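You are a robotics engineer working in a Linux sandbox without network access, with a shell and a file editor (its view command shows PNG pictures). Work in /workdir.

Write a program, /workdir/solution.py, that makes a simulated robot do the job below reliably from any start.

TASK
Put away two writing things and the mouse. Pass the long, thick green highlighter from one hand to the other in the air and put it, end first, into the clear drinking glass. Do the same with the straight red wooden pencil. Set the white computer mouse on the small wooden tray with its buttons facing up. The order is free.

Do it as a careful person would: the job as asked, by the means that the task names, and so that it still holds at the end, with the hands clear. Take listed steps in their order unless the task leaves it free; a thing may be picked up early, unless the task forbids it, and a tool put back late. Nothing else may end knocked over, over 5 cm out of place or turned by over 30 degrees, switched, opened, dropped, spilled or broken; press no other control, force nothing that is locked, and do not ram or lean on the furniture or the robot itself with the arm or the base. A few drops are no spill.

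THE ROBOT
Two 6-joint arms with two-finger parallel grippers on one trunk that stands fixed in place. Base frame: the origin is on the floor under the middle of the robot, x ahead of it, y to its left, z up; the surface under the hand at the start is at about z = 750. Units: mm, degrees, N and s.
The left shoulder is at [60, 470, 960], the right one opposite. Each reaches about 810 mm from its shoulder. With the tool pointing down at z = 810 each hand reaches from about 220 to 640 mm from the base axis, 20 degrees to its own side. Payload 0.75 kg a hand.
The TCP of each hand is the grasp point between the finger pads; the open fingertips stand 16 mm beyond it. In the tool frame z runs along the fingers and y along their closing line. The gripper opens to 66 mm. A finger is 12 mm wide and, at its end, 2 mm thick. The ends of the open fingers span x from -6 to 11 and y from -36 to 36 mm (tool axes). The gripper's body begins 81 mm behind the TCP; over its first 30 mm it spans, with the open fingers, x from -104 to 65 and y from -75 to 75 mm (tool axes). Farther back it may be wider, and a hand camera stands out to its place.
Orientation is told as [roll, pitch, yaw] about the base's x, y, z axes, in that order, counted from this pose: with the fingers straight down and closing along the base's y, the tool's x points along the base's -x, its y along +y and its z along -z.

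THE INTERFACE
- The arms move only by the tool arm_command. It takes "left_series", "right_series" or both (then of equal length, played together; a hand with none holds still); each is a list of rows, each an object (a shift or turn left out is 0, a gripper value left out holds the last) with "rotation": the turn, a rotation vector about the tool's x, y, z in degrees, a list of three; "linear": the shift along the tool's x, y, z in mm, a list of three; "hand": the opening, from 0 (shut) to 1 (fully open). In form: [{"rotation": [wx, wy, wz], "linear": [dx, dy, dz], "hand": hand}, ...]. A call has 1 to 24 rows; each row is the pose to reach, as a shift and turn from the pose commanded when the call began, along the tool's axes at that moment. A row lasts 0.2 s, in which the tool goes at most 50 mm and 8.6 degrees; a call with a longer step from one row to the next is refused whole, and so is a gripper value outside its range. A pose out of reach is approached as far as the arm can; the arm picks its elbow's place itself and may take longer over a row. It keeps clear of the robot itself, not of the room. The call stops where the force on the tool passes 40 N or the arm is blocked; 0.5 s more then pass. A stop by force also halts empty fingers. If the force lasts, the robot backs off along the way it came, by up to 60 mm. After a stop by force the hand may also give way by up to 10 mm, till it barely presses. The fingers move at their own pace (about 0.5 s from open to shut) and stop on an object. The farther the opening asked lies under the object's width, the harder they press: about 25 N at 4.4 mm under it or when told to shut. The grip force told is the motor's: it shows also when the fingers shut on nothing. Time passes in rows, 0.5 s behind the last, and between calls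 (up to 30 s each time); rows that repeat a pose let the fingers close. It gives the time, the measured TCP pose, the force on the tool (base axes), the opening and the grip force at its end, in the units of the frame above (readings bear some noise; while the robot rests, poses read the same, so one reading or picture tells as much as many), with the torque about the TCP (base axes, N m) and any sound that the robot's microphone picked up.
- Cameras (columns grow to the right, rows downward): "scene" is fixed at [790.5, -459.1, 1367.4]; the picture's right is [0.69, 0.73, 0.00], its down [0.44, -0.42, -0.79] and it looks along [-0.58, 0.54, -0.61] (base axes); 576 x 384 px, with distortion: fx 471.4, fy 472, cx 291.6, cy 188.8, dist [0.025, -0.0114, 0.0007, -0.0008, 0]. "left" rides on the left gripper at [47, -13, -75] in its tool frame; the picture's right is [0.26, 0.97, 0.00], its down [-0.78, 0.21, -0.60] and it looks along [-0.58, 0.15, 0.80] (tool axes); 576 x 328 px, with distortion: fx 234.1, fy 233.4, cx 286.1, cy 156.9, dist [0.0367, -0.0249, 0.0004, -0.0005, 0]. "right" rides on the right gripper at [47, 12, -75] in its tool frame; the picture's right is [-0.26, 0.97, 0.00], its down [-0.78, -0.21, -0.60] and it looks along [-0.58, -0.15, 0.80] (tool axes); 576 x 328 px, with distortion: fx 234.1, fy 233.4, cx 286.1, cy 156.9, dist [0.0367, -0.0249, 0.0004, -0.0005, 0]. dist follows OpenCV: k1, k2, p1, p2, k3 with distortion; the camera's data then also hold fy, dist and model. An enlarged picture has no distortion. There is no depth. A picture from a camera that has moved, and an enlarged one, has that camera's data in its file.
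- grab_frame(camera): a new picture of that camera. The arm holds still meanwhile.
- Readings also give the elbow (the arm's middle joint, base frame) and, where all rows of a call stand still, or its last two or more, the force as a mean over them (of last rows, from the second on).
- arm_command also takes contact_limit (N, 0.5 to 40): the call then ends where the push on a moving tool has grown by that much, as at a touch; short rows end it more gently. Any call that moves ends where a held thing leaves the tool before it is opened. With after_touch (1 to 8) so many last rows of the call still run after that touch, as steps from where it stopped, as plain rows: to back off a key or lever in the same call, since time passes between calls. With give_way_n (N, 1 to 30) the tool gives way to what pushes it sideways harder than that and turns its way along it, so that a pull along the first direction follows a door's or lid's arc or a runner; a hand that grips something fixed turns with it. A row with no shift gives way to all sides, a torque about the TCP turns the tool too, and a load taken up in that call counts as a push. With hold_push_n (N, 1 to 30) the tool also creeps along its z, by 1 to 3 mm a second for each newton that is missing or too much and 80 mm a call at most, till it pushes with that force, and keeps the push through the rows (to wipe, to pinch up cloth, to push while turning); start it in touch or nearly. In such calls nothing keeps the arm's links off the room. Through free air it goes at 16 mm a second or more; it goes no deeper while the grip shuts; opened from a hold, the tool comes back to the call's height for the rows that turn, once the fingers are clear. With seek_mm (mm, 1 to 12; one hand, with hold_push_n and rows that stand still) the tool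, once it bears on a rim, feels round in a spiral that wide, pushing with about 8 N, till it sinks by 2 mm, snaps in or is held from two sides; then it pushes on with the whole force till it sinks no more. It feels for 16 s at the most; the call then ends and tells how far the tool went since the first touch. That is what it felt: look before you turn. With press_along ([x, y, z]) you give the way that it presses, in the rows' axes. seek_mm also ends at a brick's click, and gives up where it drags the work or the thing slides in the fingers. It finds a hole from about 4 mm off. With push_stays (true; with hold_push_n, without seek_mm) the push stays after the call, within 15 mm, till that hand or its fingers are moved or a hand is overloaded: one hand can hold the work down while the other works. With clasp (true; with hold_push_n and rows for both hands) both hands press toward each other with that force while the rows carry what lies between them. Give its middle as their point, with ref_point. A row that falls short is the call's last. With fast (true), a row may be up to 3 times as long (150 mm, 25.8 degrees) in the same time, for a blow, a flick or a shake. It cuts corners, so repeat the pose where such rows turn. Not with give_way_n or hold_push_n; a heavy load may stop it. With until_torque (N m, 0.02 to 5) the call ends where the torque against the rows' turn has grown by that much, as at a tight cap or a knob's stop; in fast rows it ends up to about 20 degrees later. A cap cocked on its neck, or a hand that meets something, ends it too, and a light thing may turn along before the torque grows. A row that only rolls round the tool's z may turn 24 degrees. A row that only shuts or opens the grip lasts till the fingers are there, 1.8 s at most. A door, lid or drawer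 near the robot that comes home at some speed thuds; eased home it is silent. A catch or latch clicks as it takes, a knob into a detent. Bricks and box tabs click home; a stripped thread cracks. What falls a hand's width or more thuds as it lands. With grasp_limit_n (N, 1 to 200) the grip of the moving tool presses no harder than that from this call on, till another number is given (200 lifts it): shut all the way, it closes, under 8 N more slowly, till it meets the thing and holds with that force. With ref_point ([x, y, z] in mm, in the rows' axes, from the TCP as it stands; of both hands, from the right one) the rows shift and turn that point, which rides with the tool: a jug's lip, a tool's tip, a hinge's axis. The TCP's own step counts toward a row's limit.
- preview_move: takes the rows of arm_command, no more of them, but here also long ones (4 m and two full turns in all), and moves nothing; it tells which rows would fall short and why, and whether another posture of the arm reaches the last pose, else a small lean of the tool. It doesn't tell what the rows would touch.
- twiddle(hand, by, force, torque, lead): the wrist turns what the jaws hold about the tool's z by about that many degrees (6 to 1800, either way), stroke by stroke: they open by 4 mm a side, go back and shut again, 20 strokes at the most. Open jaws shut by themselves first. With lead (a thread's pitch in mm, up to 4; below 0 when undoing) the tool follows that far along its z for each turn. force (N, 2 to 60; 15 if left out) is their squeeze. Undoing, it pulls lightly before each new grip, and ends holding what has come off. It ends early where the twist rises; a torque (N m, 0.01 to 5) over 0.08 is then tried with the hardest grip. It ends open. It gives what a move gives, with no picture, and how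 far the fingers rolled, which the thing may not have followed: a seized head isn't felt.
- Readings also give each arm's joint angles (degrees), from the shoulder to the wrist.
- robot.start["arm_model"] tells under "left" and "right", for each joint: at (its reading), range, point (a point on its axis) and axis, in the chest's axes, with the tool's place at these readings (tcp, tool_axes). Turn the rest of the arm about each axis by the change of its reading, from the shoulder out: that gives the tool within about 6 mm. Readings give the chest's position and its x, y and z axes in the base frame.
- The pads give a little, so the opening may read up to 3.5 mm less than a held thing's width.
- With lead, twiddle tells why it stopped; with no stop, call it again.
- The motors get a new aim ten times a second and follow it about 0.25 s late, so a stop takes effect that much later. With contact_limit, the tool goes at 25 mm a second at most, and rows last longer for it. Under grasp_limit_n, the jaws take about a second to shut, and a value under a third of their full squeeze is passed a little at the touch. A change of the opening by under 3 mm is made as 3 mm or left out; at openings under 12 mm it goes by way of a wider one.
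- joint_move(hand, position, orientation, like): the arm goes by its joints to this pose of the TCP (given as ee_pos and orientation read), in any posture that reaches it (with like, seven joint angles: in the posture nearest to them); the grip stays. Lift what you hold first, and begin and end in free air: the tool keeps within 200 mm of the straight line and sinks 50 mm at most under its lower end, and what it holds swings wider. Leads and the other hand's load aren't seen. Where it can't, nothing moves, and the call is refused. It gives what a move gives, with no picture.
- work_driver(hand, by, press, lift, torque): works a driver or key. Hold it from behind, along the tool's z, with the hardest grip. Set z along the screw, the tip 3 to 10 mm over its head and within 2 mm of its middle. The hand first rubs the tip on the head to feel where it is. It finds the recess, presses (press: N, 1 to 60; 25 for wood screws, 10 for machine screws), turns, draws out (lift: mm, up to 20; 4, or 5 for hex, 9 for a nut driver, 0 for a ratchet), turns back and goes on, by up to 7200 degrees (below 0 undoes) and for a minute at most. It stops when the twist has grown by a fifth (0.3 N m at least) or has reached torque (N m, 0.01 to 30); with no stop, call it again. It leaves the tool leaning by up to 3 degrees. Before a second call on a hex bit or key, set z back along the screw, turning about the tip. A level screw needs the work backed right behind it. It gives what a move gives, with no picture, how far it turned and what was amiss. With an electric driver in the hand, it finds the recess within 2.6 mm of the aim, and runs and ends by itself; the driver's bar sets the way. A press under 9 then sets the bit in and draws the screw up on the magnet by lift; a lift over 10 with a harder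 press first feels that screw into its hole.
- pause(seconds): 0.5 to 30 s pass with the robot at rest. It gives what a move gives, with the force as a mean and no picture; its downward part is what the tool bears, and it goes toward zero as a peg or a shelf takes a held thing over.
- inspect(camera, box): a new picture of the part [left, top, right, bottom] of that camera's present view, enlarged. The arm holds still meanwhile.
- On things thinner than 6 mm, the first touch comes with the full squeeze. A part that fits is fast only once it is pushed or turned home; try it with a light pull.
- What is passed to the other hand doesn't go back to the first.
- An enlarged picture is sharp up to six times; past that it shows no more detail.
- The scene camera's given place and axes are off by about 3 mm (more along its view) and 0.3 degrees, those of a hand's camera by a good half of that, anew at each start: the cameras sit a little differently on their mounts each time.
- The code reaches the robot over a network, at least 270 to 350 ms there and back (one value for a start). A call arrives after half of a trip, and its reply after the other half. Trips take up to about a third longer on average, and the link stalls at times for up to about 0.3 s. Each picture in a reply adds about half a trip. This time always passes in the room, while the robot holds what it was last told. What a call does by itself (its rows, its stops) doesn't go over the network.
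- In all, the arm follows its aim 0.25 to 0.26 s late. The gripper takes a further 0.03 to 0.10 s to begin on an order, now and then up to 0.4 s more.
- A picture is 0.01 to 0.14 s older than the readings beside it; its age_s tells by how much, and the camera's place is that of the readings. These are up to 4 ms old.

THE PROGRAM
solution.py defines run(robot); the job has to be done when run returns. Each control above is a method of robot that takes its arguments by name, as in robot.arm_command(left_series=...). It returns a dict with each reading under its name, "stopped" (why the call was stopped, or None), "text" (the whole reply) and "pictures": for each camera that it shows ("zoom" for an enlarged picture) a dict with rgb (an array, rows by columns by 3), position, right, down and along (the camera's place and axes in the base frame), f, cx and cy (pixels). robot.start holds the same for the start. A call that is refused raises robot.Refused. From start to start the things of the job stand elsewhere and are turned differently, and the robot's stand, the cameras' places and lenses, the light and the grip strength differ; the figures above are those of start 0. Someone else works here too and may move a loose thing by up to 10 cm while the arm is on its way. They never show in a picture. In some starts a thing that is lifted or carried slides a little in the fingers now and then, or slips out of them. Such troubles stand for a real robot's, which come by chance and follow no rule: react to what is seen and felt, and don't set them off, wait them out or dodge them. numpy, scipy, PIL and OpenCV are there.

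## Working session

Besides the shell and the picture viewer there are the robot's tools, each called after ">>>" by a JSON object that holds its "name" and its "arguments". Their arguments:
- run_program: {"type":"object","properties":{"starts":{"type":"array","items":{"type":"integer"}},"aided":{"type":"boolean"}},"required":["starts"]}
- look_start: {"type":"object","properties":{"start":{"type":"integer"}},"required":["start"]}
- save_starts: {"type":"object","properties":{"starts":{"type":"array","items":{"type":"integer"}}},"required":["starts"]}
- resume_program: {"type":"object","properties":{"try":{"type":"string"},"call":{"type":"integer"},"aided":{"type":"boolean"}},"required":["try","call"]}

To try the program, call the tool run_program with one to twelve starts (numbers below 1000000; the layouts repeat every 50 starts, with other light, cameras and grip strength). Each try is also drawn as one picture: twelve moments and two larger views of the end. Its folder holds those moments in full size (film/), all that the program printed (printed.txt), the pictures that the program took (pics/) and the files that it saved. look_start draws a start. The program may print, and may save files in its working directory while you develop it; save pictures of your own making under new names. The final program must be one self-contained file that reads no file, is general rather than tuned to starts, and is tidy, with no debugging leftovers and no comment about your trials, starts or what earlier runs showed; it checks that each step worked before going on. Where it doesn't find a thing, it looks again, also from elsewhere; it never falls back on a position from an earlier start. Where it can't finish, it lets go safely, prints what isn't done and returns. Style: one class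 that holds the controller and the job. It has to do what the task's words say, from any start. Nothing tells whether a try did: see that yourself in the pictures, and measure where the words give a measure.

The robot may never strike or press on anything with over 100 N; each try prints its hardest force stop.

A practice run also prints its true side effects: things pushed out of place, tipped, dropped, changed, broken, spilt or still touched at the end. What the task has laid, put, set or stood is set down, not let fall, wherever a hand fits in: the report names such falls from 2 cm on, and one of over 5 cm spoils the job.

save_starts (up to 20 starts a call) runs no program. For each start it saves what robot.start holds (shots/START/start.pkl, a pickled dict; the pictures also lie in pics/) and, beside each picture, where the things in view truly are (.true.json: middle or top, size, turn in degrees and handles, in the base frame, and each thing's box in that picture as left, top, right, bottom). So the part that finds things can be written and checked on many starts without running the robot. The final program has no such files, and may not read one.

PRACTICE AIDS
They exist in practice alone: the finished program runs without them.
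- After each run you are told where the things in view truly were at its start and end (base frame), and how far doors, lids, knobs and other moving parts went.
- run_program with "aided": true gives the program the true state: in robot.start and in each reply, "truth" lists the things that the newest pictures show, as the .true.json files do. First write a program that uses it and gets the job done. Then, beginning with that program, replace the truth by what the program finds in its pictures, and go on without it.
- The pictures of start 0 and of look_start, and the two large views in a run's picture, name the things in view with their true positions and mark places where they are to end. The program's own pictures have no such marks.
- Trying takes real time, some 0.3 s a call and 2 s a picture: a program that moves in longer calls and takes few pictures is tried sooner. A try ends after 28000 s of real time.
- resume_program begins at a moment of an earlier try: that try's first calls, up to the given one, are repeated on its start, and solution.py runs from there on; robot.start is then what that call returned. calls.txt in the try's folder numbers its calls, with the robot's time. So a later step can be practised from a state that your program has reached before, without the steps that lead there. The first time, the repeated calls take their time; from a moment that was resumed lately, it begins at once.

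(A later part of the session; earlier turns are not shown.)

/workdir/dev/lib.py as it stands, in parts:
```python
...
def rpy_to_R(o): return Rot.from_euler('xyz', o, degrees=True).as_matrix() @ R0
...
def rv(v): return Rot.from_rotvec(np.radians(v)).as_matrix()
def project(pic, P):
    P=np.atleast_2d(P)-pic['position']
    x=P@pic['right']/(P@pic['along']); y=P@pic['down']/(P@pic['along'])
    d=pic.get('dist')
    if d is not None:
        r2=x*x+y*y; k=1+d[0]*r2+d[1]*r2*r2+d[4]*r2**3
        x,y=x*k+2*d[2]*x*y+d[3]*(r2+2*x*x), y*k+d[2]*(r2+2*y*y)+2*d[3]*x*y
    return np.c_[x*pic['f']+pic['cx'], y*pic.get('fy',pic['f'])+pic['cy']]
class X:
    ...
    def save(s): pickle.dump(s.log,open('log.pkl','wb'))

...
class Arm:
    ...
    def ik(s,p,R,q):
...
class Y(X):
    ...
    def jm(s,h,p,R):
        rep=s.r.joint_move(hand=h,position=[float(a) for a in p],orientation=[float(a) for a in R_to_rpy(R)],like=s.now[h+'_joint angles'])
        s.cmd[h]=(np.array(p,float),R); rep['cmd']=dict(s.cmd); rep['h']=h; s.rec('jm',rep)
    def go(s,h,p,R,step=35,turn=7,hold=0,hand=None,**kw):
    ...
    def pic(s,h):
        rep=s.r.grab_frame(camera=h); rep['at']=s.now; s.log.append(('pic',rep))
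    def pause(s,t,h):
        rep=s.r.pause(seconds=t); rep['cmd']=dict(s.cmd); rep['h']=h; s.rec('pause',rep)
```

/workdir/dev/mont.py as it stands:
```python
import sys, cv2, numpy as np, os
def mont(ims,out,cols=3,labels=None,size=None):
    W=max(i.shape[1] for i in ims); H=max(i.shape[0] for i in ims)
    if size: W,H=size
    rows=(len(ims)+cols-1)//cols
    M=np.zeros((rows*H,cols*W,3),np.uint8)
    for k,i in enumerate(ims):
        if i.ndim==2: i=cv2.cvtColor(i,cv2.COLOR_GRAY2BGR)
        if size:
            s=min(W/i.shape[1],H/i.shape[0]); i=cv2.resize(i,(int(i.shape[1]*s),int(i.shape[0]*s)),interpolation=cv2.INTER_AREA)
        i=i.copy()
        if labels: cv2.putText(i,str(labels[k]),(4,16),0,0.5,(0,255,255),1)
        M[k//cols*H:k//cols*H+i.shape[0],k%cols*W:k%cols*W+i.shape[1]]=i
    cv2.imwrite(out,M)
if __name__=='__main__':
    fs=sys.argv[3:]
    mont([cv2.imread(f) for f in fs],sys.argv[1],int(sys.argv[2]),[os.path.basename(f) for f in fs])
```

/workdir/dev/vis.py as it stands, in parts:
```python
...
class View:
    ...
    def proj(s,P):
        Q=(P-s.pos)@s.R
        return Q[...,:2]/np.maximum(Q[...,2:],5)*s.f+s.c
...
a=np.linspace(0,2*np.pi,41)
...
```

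View /workdir/dev/a.png

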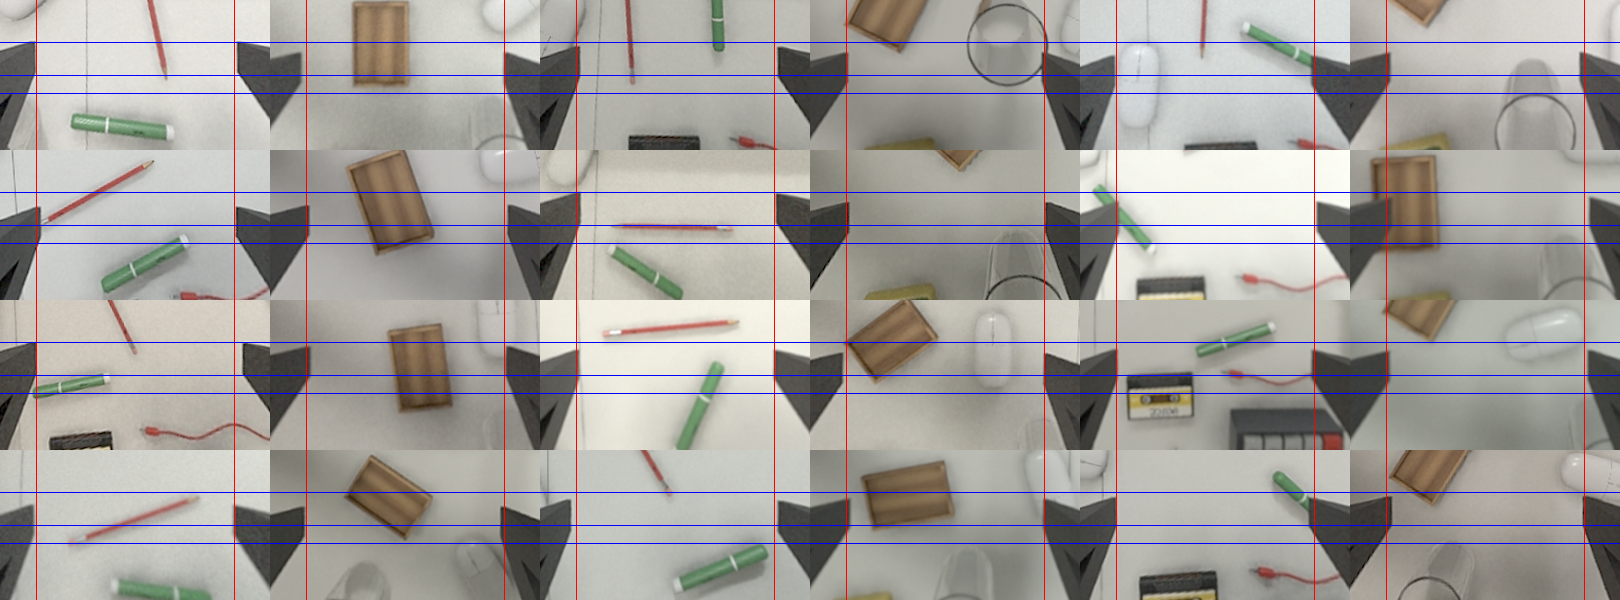

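View /workdir/dev/b.png

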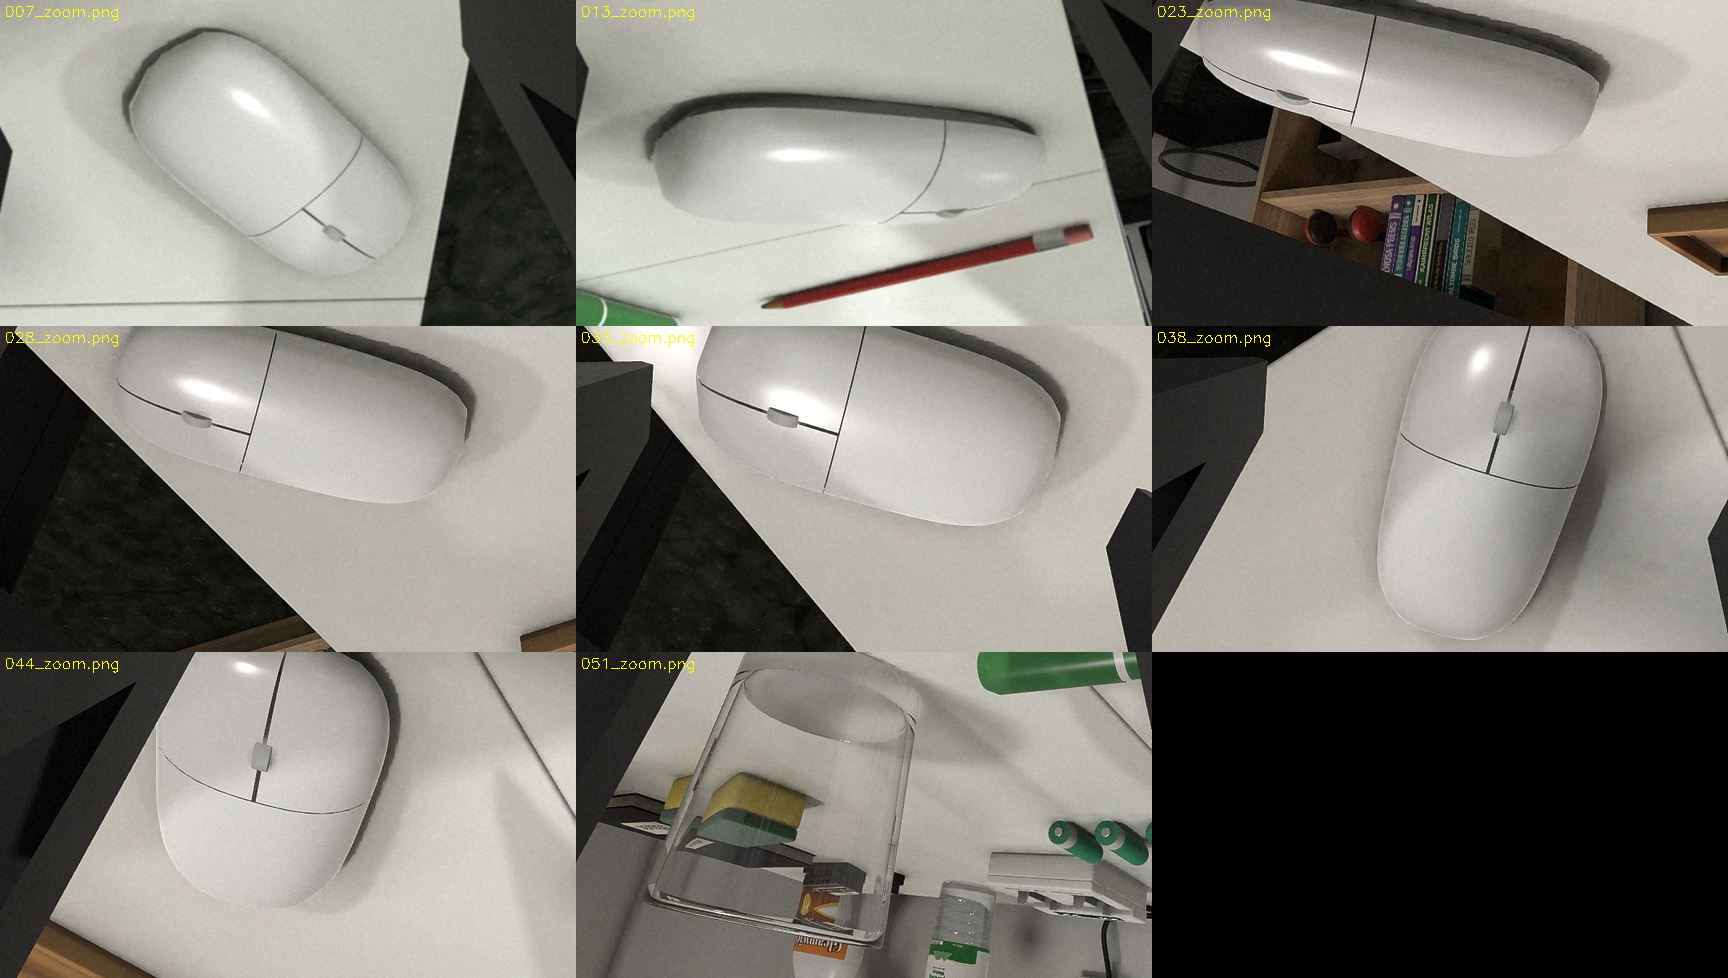

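```bash
cd /workdir; cat > dev/t7.py <<'E'
from vis import *
import json
ims=[]
for i in range(30):
    st=pickle.load(open(f'shots/{i}/start.pkl','rb')); v=View(st['pictures']['scene'])
    T={t['name']:t for t in json.load(open(f'shots/{i}/pics/000_scene.true.json'))['things']}
    c=np.array(T['computer mouse']['centre'])
    xx,yy=np.meshgrid(np.arange(-110,110,1.5),np.arange(-110,110,1.5))
    u=v.proj(np.stack([xx,-yy,xx*0],-1)+c).astype(np.float32)
    im=cv2.remap(v.rgb,u[...,0],u[...,1],1).astype(np.float32); b=cv2.GaussianBlur(im,(0,0),2)+5
    ch=np.log(b[...,2]/(b[...,0]+b[...,1])*2); ch-=np.median(ch)
    ims+=[np.clip(im[:,:,::-1]*180/np.median(im),0,255).astype(np.uint8),np.clip(100+ch*2000,0,255).astype(np.uint8)]
mont(ims,'dev/a.png',12)
E
python3 dev/t7.py
```

```text
(no output)
```

View /workdir/dev/a.png

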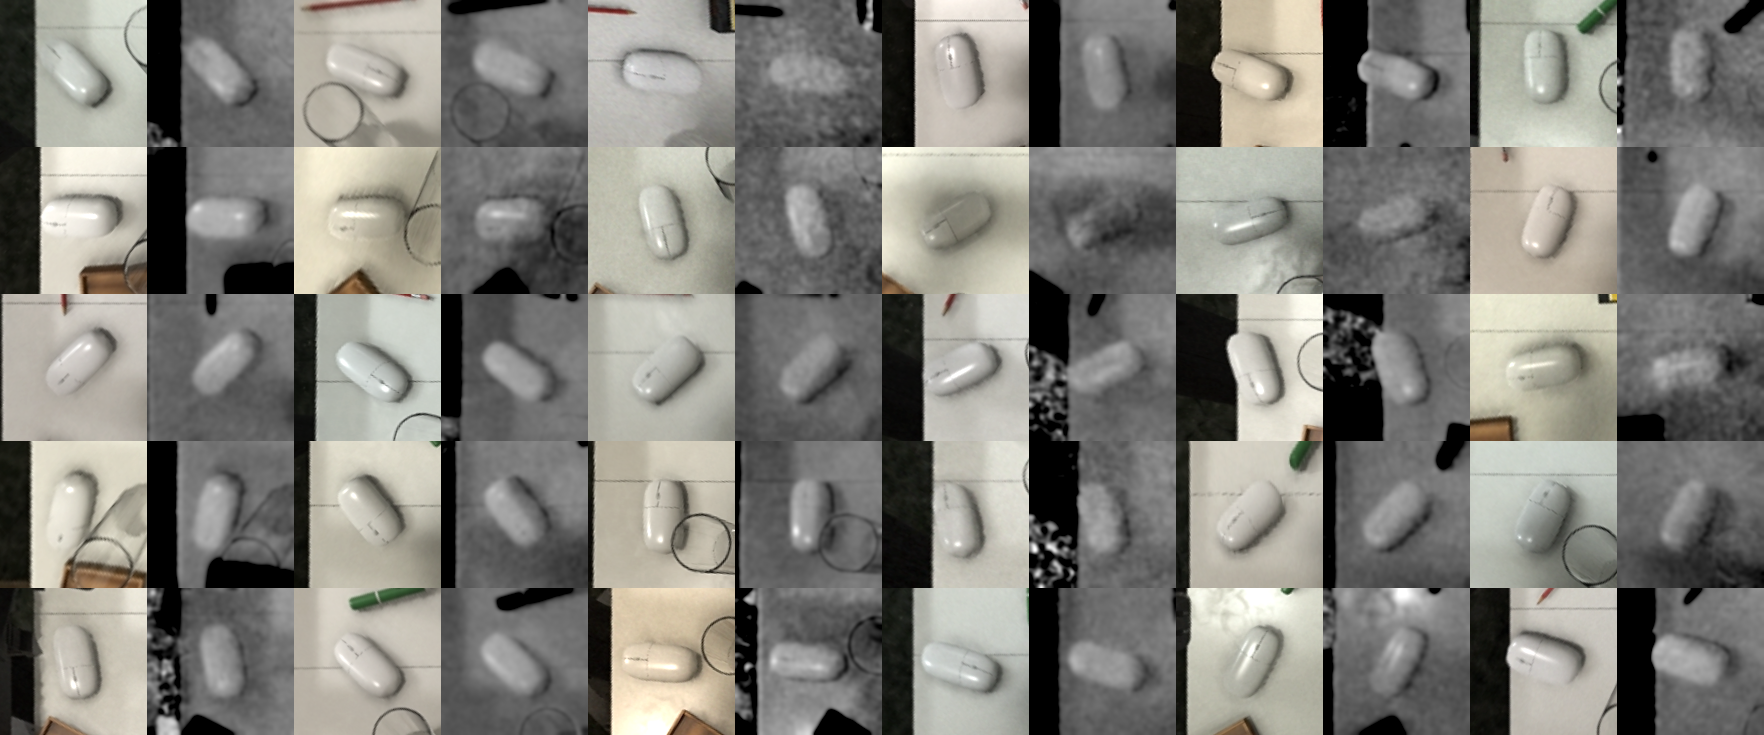

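```bash
cd /workdir; cp dev/lib.py solution.py; cat >> solution.py <<'E'
def run(robot):
    x=Y(robot)
    park={'left':((300,440,1080),rpy_to_R([0,0,0])),'right':((300,-440,1080),rpy_to_R([0,0,0]))}
    for h in park: x.jm(h,*park[h])
    rep=robot.grab_frame(camera='scene'); x.log.append(('scene',rep)); sc=rep['pictures']['scene']
    T={t['name']:np.array(t['centre']) for t in robot.start['truth']+rep['truth']}
    names=['highlighter','pencil','drinking glass','computer mouse','wooden tray']
    for n in names:
        c=T[n]+[0,0,30*(n=='drinking glass')]; u,v=project(sc,c)[0]; r=110*sc['f']/np.linalg.norm(sc['position']-c)
        x.log.append(('zoom '+n,robot.inspect(camera='scene',box=[int(max(0,u-r)),int(max(0,v-r)),int(min(575,u+r)),int(min(383,v+r))])))
    for h,sg in (('right',-1),('left',1)):
        S=np.array([60,sg*470,750.]); near=sorted([T[n] for n in names],key=lambda p:np.linalg.norm(p-S))
        A=np.mean(near[:4],0); A[2]=750; d=(A-S)/np.linalg.norm(A-S); az=np.degrees(np.arctan2(d[1],d[0]))
        for yaw,out,side,dist in [(-75,0,0,270),(-30,20,-18,300),(0,30,15,300),(0,-10,0,260),(30,0,-12,340),(75,10,12,280)]:
            R=rv([0,0,az])@rv([side*sg,-out,0])@rpy_to_R([0,0,yaw*sg])
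            for back in range(0,300,20):
                p=A-d*back-R@(np.array([-.3,0,.95])*dist+[47,0,-75]); p[2]=max(p[2],900)
                q,e=x.arm[h].ik(p,R,x.q(h))
                if e<.1 and q[2]>35: break
            x.go(h,p,R); x.pause(.5,h); x.pic(h)
        x.go(h,*park[h])
    x.log.append(('scene',robot.grab_frame(camera='scene')))
    x.save()
E
```

```text
(no output)
```

>>> {"name": "run_program", "arguments": {"starts": [1,2,3,5,6,7], "aided": true}}

```text
start 1: the program ran to its end; ended at 71 s after 47 calls; force stops 0; side effects: none; picture: runs/007_start1/film.png
truly, at the start (base frame, mm): highlighter middle [346.0, 266.0, 758.0], turned 4.0 degrees; drinking glass middle [393.0, -76.0, 796.0], turned 66.0 degrees; pencil middle [377.0, 142.0, 754.0], turned -174.0 degrees; computer mouse middle [386.0, 39.0, 761.0], turned -112.0 degrees; wooden tray middle [368.0, -214.0, 756.0], turned 155.0 degrees; menu mouse button middle [411.0, 14.0, 761.0], slid to -0.0 (shut 0.0, open 1.0); main mouse button middle [421.0, 39.0, 761.0], slid to -0.0 (shut 0.0, open 1.0); sponge middle [590.0, -200.0, 766.0]; cassette middle [565.0, 200.0, 756.0], turned -87.0 degrees; patch lead plug middle [531.0, 307.0, 755.0], turned -11.0 degrees; recorder stop key middle [605.0, 326.0, 806.0], slid to -0.0 (shut 0.0, open 3.0); recorder forward key middle [605.0, 353.0, 806.0], slid to -0.0 (shut 0.0, open 3.0)
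truly, at the end (base frame, mm): highlighter middle [346.0, 266.0, 758.0], turned 4.0 degrees; drinking glass middle [393.0, -76.0, 796.0], turned 66.0 degrees; pencil middle [377.0, 142.0, 754.0], turned -174.0 degrees; computer mouse middle [386.0, 39.0, 761.0], turned -112.0 degrees; wooden tray middle [368.0, -214.0, 756.0], turned 155.0 degrees; patch lead middle [543.0, 429.0, 753.0]; recorder record key middle [605.0, 434.0, 806.0], slid to -0.0 (shut 0.0, open 3.0); recorder play key middle [605.0, 407.0, 806.0], slid to -0.0 (shut 0.0, open 3.0); recorder rewind key middle [605.0, 380.0, 806.0], slid to -0.0 (shut 0.0, open 3.0); patch lead plug middle [531.0, 307.0, 755.0], turned -11.0 degrees; recorder forward key middle [605.0, 353.0, 806.0], slid to -0.0 (shut 0.0, open 3.0); patch lead plug middle [547.0, 548.0, 755.0], turned -171.0 degrees; recorder stop key middle [605.0, 326.0, 806.0], slid to -0.0 (shut 0.0, open 3.0)
truly, parts that move: menu mouse button slides from 0 (shut) to 1 (open) mm: -0 at the start, -0 to -0 on the way, -0 at the end; main mouse button slides from 0 (shut) to 1 (open) mm: -0 at the start, -0 to -0 on the way, -0 at the end; recorder stop key slides from 0 (shut) to 3 (open) mm: -0 at the start, -0 to -0 on the way, -0 at the end; recorder forward key slides from 0 (shut) to 3 (open) mm: -0 at the start, -0 to -0 on the way, -0 at the end; recorder record key slides from 0 (shut) to 3 (open) mm: -0 at the start, -0 to -0 on the way, -0 at the end; recorder play key slides from 0 (shut) to 3 (open) mm: -0 at the start, -0 to -0 on the way, -0 at the end; recorder rewind key slides from 0 (shut) to 3 (open) mm: -0 at the start, -0 to -0 on the way, -0 at the end; scroll wheel turns from 0 (shut) to 360 (open) degrees: -0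 at the start, -0 to -0 on the way, -0 at the end

start 2: the program ran to its end; ended at 68 s after 47 calls; force stops 0; side effects: none; picture: runs/007_start2/film.png
truly, at the start (base frame, mm): highlighter middle [402.0, 285.0, 758.0], turned 62.0 degrees; drinking glass middle [498.0, -43.0, 796.0], turned 159.0 degrees; pencil middle [331.0, 182.0, 754.0], turned -4.0 degrees; computer mouse middle [455.0, 87.0, 761.0], turned 85.0 degrees; wooden tray middle [341.0, -195.0, 756.0], turned -131.0 degrees; main mouse button middle [421.0, 77.0, 761.0], slid to -0.0 (shut 0.0, open 1.0); scroll wheel middle [427.0, 90.0, 763.0], turned to -0.0 degrees (shut 0.0, open 360.0); menu mouse button middle [424.0, 103.0, 761.0], slid to -0.0 (shut 0.0, open 1.0); sponge middle [590.0, -200.0, 766.0]; cassette middle [565.0, 200.0, 756.0], turned -87.0 degrees; patch lead plug middle [531.0, 307.0, 755.0], turned -11.0 degrees; recorder stop key middle [605.0, 326.0, 806.0], slid to -0.0 (shut 0.0, open 3.0); recorder forward key middle [605.0, 353.0, 806.0], slid to -0.0 (shut 0.0, open 3.0); rechargeable battery middle [700.0, 10.0, 757.0], turned -90.0 degrees; recorder rewind key middle [605.0, 380.0, 806.0], slid to -0.0 (shut 0.0, open 3.0)
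truly, at the end (base frame, mm): highlighter middle [402.0, 285.0, 758.0], turned 62.0 degrees; drinking glass middle [498.0, -43.0, 796.0], turned 159.0 degrees; pencil middle [331.0, 182.0, 754.0], turned -4.0 degrees; computer mouse middle [455.0, 87.0, 761.0], turned 85.0 degrees; wooden tray middle [341.0, -195.0, 756.0], turned -131.0 degrees; patch lead middle [543.0, 429.0, 753.0]; recorder record key middle [605.0, 434.0, 806.0], slid to -0.0 (shut 0.0, open 3.0); recorder play key middle [605.0, 407.0, 806.0], slid to -0.0 (shut 0.0, open 3.0); recorder rewind key middle [605.0, 380.0, 806.0], slid to -0.0 (shut 0.0, open 3.0); patch lead plug middle [531.0, 307.0, 755.0], turned -11.0 degrees; recorder forward key middle [605.0, 353.0, 806.0], slid to -0.0 (shut 0.0, open 3.0); patch lead plug middle [547.0, 548.0, 755.0], turned -171.0 degrees; recorder stop key middle [605.0, 326.0, 806.0], slid to -0.0 (shut 0.0, open 3.0)
truly, parts that move: main mouse button slides from 0 (shut) to 1 (open) mm: -0 at the start, -0 to -0 on the way, -0 at the end; scroll wheel turns from 0 (shut) to 360 (open) degrees: -0 at the start, -0 to -0 on the way, -0 at the end; menu mouse button slides from 0 (shut) to 1 (open) mm: -0 at the start, -0 to -0 on the way, -0 at the end; recorder stop key slides from 0 (shut) to 3 (open) mm: -0 at the start, -0 to -0 on the way, -0 at the end; recorder forward key slides from 0 (shut) to 3 (open) mm: -0 at the start, -0 to -0 on the way, -0 at the end; recorder rewind key slides from 0 (shut) to 3 (open) mm: -0 at the start, -0 to -0 on the way, -0 at the end; recorder record key slides from 0 (shut) to 3 (open) mm: -0 at the start, -0 to -0 on the way, -0 at the end; recorder play key slides from 0 (shut) to 3 (open) mm: -0 at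 the start, -0 to -0 on the way, -0 at the end

start 3: the program ran to its end; ended at 70 s after 47 calls; force stops 0; side effects: none; picture: runs/007_start3/film.png
truly, at the start (base frame, mm): highlighter middle [529.0, 159.0, 758.0], turned -67.0 degrees; drinking glass middle [566.0, -43.0, 796.0], turned -140.0 degrees; pencil middle [437.0, 98.0, 754.0], turned 114.0 degrees; computer mouse middle [369.0, -75.0, 761.0], turned 12.0 degrees; wooden tray middle [424.0, -246.0, 756.0], turned -162.0 degrees; scroll wheel middle [363.0, -48.0, 763.0], turned to -0.0 degrees (shut 0.0, open 360.0); main mouse button middle [349.0, -46.0, 761.0], slid to -0.0 (shut 0.0, open 1.0); menu mouse button middle [375.0, -40.0, 761.0], slid to -0.0 (shut 0.0, open 1.0); patch lead plug middle [581.0, 207.0, 755.0], turned -11.0 degrees; cassette middle [615.0, 100.0, 756.0], turned -87.0 degrees; recorder stop key middle [655.0, 226.0, 806.0], slid to -0.0 (shut 0.0, open 3.0); recorder forward key middle [655.0, 253.0, 806.0], slid to -0.0 (shut 0.0, open 3.0); recorder rewind key middle [655.0, 280.0, 806.0], slid to -0.0 (shut 0.0, open 3.0); recorder play key middle [655.0, 307.0, 806.0], slid to -0.0 (shut 0.0, open 3.0); patch lead middle [593.0, 329.0, 753.0]; sponge middle [640.0, -300.0, 766.0]
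truly, at the end (base frame, mm): highlighter middle [529.0, 159.0, 758.0], turned -67.0 degrees; drinking glass middle [566.0, -43.0, 796.0], turned -140.0 degrees; pencil middle [437.0, 98.0, 754.0], turned 114.0 degrees; computer mouse middle [369.0, -75.0, 761.0], turned 12.0 degrees; wooden tray middle [424.0, -246.0, 756.0], turned -162.0 degrees; patch lead middle [593.0, 329.0, 753.0]
truly, parts that move: scroll wheel turns from 0 (shut) to 360 (open) degrees: -0 at the start, -0 to -0 on the way, -0 at the end; main mouse button slides from 0 (shut) to 1 (open) mm: -0 at the start, -0 to -0 on the way, -0 at the end; menu mouse button slides from 0 (shut) to 1 (open) mm: -0 at the start, -0 to -0 on the way, -0 at the end; recorder stop key slides from 0 (shut) to 3 (open) mm: -0 at the start, -0 to -0 on the way, -0 at the end; recorder forward key slides from 0 (shut) to 3 (open) mm: -0 at the start, -0 to -0 on the way, -0 at the end; recorder rewind key slides from 0 (shut) to 3 (open) mm: -0 at the start, -0 to -0 on the way, -0 at the end; recorder play key slides from 0 (shut) to 3 (open) mm: -0 at the start, -0 to -0 on the way, -0 at the end; recorder record key slides from 0 (shut) to 3 (open) mm: -0 at the start, -0 to -0 on the way, -0 at the end

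start 5: the program ran to its end; ended at 66 s after 47 calls; force stops 0; side effects: none; picture: runs/007_start5/film.png
truly, at the start (base frame, mm): highlighter middle [448.0, 79.0, 758.0], turned -137.0 degrees; drinking glass middle [506.0, -60.0, 796.0], turned -67.0 degrees; pencil middle [311.0, 240.0, 754.0], turned 116.0 degrees; computer mouse middle [350.0, -16.0, 761.0], turned 3.0 degrees; wooden tray middle [438.0, -267.0, 756.0], turned 4.0 degrees; scroll wheel middle [349.0, 12.0, 763.0], turned to -0.0 degrees (shut 0.0, open 360.0); main mouse button middle [335.0, 16.0, 761.0], slid to -0.0 (shut 0.0, open 1.0); menu mouse button middle [362.0, 17.0, 761.0], slid to -0.0 (shut 0.0, open 1.0); sponge middle [590.0, -250.0, 766.0]; patch lead plug middle [531.0, 257.0, 755.0], turned -11.0 degrees; cassette middle [565.0, 150.0, 756.0], turned -87.0 degrees; recorder stop key middle [605.0, 276.0, 806.0], slid to -0.0 (shut 0.0, open 3.0); recorder forward key middle [605.0, 303.0, 806.0], slid to -0.0 (shut 0.0, open 3.0); recorder rewind key middle [605.0, 330.0, 806.0], slid to -0.0 (shut 0.0, open 3.0); recorder play key middle [605.0, 357.0, 806.0], slid to -0.0 (shut 0.0, open 3.0)
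truly, at the end (base frame, mm): highlighter middle [448.0, 79.0, 758.0], turned -137.0 degrees; drinking glass middle [506.0, -60.0, 796.0], turned -67.0 degrees; pencil middle [311.0, 240.0, 754.0], turned 116.0 degrees; computer mouse middle [350.0, -16.0, 761.0], turned 3.0 degrees; wooden tray middle [438.0, -267.0, 756.0], turned 4.0 degrees; patch lead middle [543.0, 379.0, 753.0]; patch lead plug middle [547.0, 498.0, 755.0], turned -171.0 degrees; recorder record key middle [605.0, 384.0, 806.0], slid to -0.0 (shut 0.0, open 3.0); recorder play key middle [605.0, 357.0, 806.0], slid to -0.0 (shut 0.0, open 3.0); recorder rewind key middle [605.0, 330.0, 806.0], slid to -0.0 (shut 0.0, open 3.0); recorder forward key middle [605.0, 303.0, 806.0], slid to -0.0 (shut 0.0, open 3.0); patch lead plug middle [531.0, 257.0, 755.0], turned -11.0 degrees; recorder stop key middle [605.0, 276.0, 806.0], slid to -0.0 (shut 0.0, open 3.0)
truly, parts that move: scroll wheel turns from 0 (shut) to 360 (open) degrees: -0 at the start, -0 to -0 on the way, -0 at the end; main mouse button slides from 0 (shut) to 1 (open) mm: -0 at the start, -0 to -0 on the way, -0 at the end; menu mouse button slides from 0 (shut) to 1 (open) mm: -0 at the start, -0 to -0 on the way, -0 at the end; recorder stop key slides from 0 (shut) to 3 (open) mm: -0 at the start, -0 to -0 on the way, -0 at the end; recorder forward key slides from 0 (shut) to 3 (open) mm: -0 at the start, -0 to -0 on the way, -0 at the end; recorder rewind key slides from 0 (shut) to 3 (open) mm: -0 at the start, -0 to -0 on the way, -0 at the end; recorder play key slides from 0 (shut) to 3 (open) mm: -0 at the start, -0 to -0 on the way, -0 at the end; recorder record key slides from 0 (shut) to 3 (open) mm: -0 at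 the start, -0 to -0 on the way, -0 at the end

start 6: the program ran to its end; ended at 67 s after 47 calls; force stops 0; side effects: none; picture: runs/007_start6/film.png
truly, at the start (base frame, mm): highlighter middle [500.0, 137.0, 758.0], turned -81.0 degrees; drinking glass middle [531.0, -4.0, 796.0], turned 138.0 degrees; pencil middle [377.0, 206.0, 754.0], turned -156.0 degrees; computer mouse middle [367.0, -9.0, 761.0], turned 89.0 degrees; wooden tray middle [432.0, -125.0, 756.0], turned -176.0 degrees; main mouse button middle [334.0, -22.0, 761.0], slid to -0.0 (shut 0.0, open 1.0); menu mouse button middle [334.0, 5.0, 761.0], slid to -0.0 (shut 0.0, open 1.0)
truly, at the end (base frame, mm): highlighter middle [500.0, 137.0, 758.0], turned -81.0 degrees; drinking glass middle [531.0, -4.0, 796.0], turned 138.0 degrees; pencil middle [377.0, 206.0, 754.0], turned -156.0 degrees; computer mouse middle [367.0, -9.0, 761.0], turned 89.0 degrees; wooden tray middle [432.0, -125.0, 756.0], turned -176.0 degrees; patch lead plug middle [597.0, 498.0, 755.0], turned -171.0 degrees; patch lead middle [593.0, 379.0, 753.0]
truly, parts that move: main mouse button slides from 0 (shut) to 1 (open) mm: -0 at the start, -0 to -0 on the way, -0 at the end; menu mouse button slides from 0 (shut) to 1 (open) mm: -0 at the start, -0 to -0 on the way, -0 at the end; recorder record key slides from 0 (shut) to 3 (open) mm: -0 at the start, -0 to -0 on the way, -0 at the end; scroll wheel turns from 0 (shut) to 360 (open) degrees: -0 at the start, -0 to -0 on the way, -0 at the end; recorder stop key slides from 0 (shut) to 3 (open) mm: -0 at the start, -0 to -0 on the way, -0 at the end; recorder forward key slides from 0 (shut) to 3 (open) mm: -0 at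 the start, -0 to -0 on the way, -0 at the end; recorder rewind key slides from 0 (shut) to 3 (open) mm: -0 at the start, -0 to -0 on the way, -0 at the end; recorder play key slides from 0 (shut) to 3 (open) mm: -0 at the start, -0 to -0 on the way, -0 at the end

start 7: the program ran to its end; ended at 70 s after 47 calls; force stops 0; side effects: none; picture: runs/007_start7/film.png
truly, at the start (base frame, mm): highlighter middle [491.0, 195.0, 758.0], turned 151.0 degrees; drinking glass middle [552.0, 0.0, 796.0], turned -20.0 degrees; pencil middle [391.0, 166.0, 754.0], turned 91.0 degrees; computer mouse middle [418.0, -76.0, 761.0], turned 91.0 degrees; wooden tray middle [411.0, -230.0, 756.0], turned -52.0 degrees; menu mouse button middle [385.0, -64.0, 761.0], slid to -0.0 (shut 0.0, open 1.0); scroll wheel middle [390.0, -77.0, 763.0], turned to -0.0 degrees (shut 0.0, open 360.0); main mouse button middle [386.0, -90.0, 761.0], slid to -0.0 (shut 0.0, open 1.0); patch lead plug middle [581.0, 257.0, 755.0], turned -11.0 degrees; cassette middle [615.0, 150.0, 756.0], turned -87.0 degrees; recorder stop key middle [655.0, 276.0, 806.0], slid to -0.0 (shut 0.0, open 3.0); recorder forward key middle [655.0, 303.0, 806.0], slid to -0.0 (shut 0.0, open 3.0); recorder rewind key middle [655.0, 330.0, 806.0], slid to -0.0 (shut 0.0, open 3.0)
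truly, at the end (base frame, mm): highlighter middle [491.0, 195.0, 758.0], turned 151.0 degrees; drinking glass middle [552.0, 0.0, 796.0], turned -20.0 degrees; pencil middle [391.0, 166.0, 754.0], turned 91.0 degrees; computer mouse middle [418.0, -76.0, 761.0], turned 91.0 degrees; wooden tray middle [411.0, -230.0, 756.0], turned -52.0 degrees; patch lead middle [593.0, 379.0, 753.0]; recorder record key middle [655.0, 384.0, 806.0], slid to -0.0 (shut 0.0, open 3.0)
truly, parts that move: menu mouse button slides from 0 (shut) to 1 (open) mm: -0 at the start, -0 to -0 on the way, -0 at the end; scroll wheel turns from 0 (shut) to 360 (open) degrees: -0 at the start, -0 to -0 on the way, -0 at the end; main mouse button slides from 0 (shut) to 1 (open) mm: -0 at the start, -0 to -0 on the way, -0 at the end; recorder stop key slides from 0 (shut) to 3 (open) mm: -0 at the start, -0 to -0 on the way, -0 at the end; recorder forward key slides from 0 (shut) to 3 (open) mm: -0 at the start, -0 to -0 on the way, -0 at the end; recorder rewind key slides from 0 (shut) to 3 (open) mm: -0 at the start, -0 to -0 on the way, -0 at the end; recorder record key slides from 0 (shut) to 3 (open) mm: -0 at the start, -0 to -0 on the way, -0 at the end; left spring contact slides from 0 (shut) to 3 (open) mm: -0 at the start, -0 to -0 on the way, -0 at the end
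```

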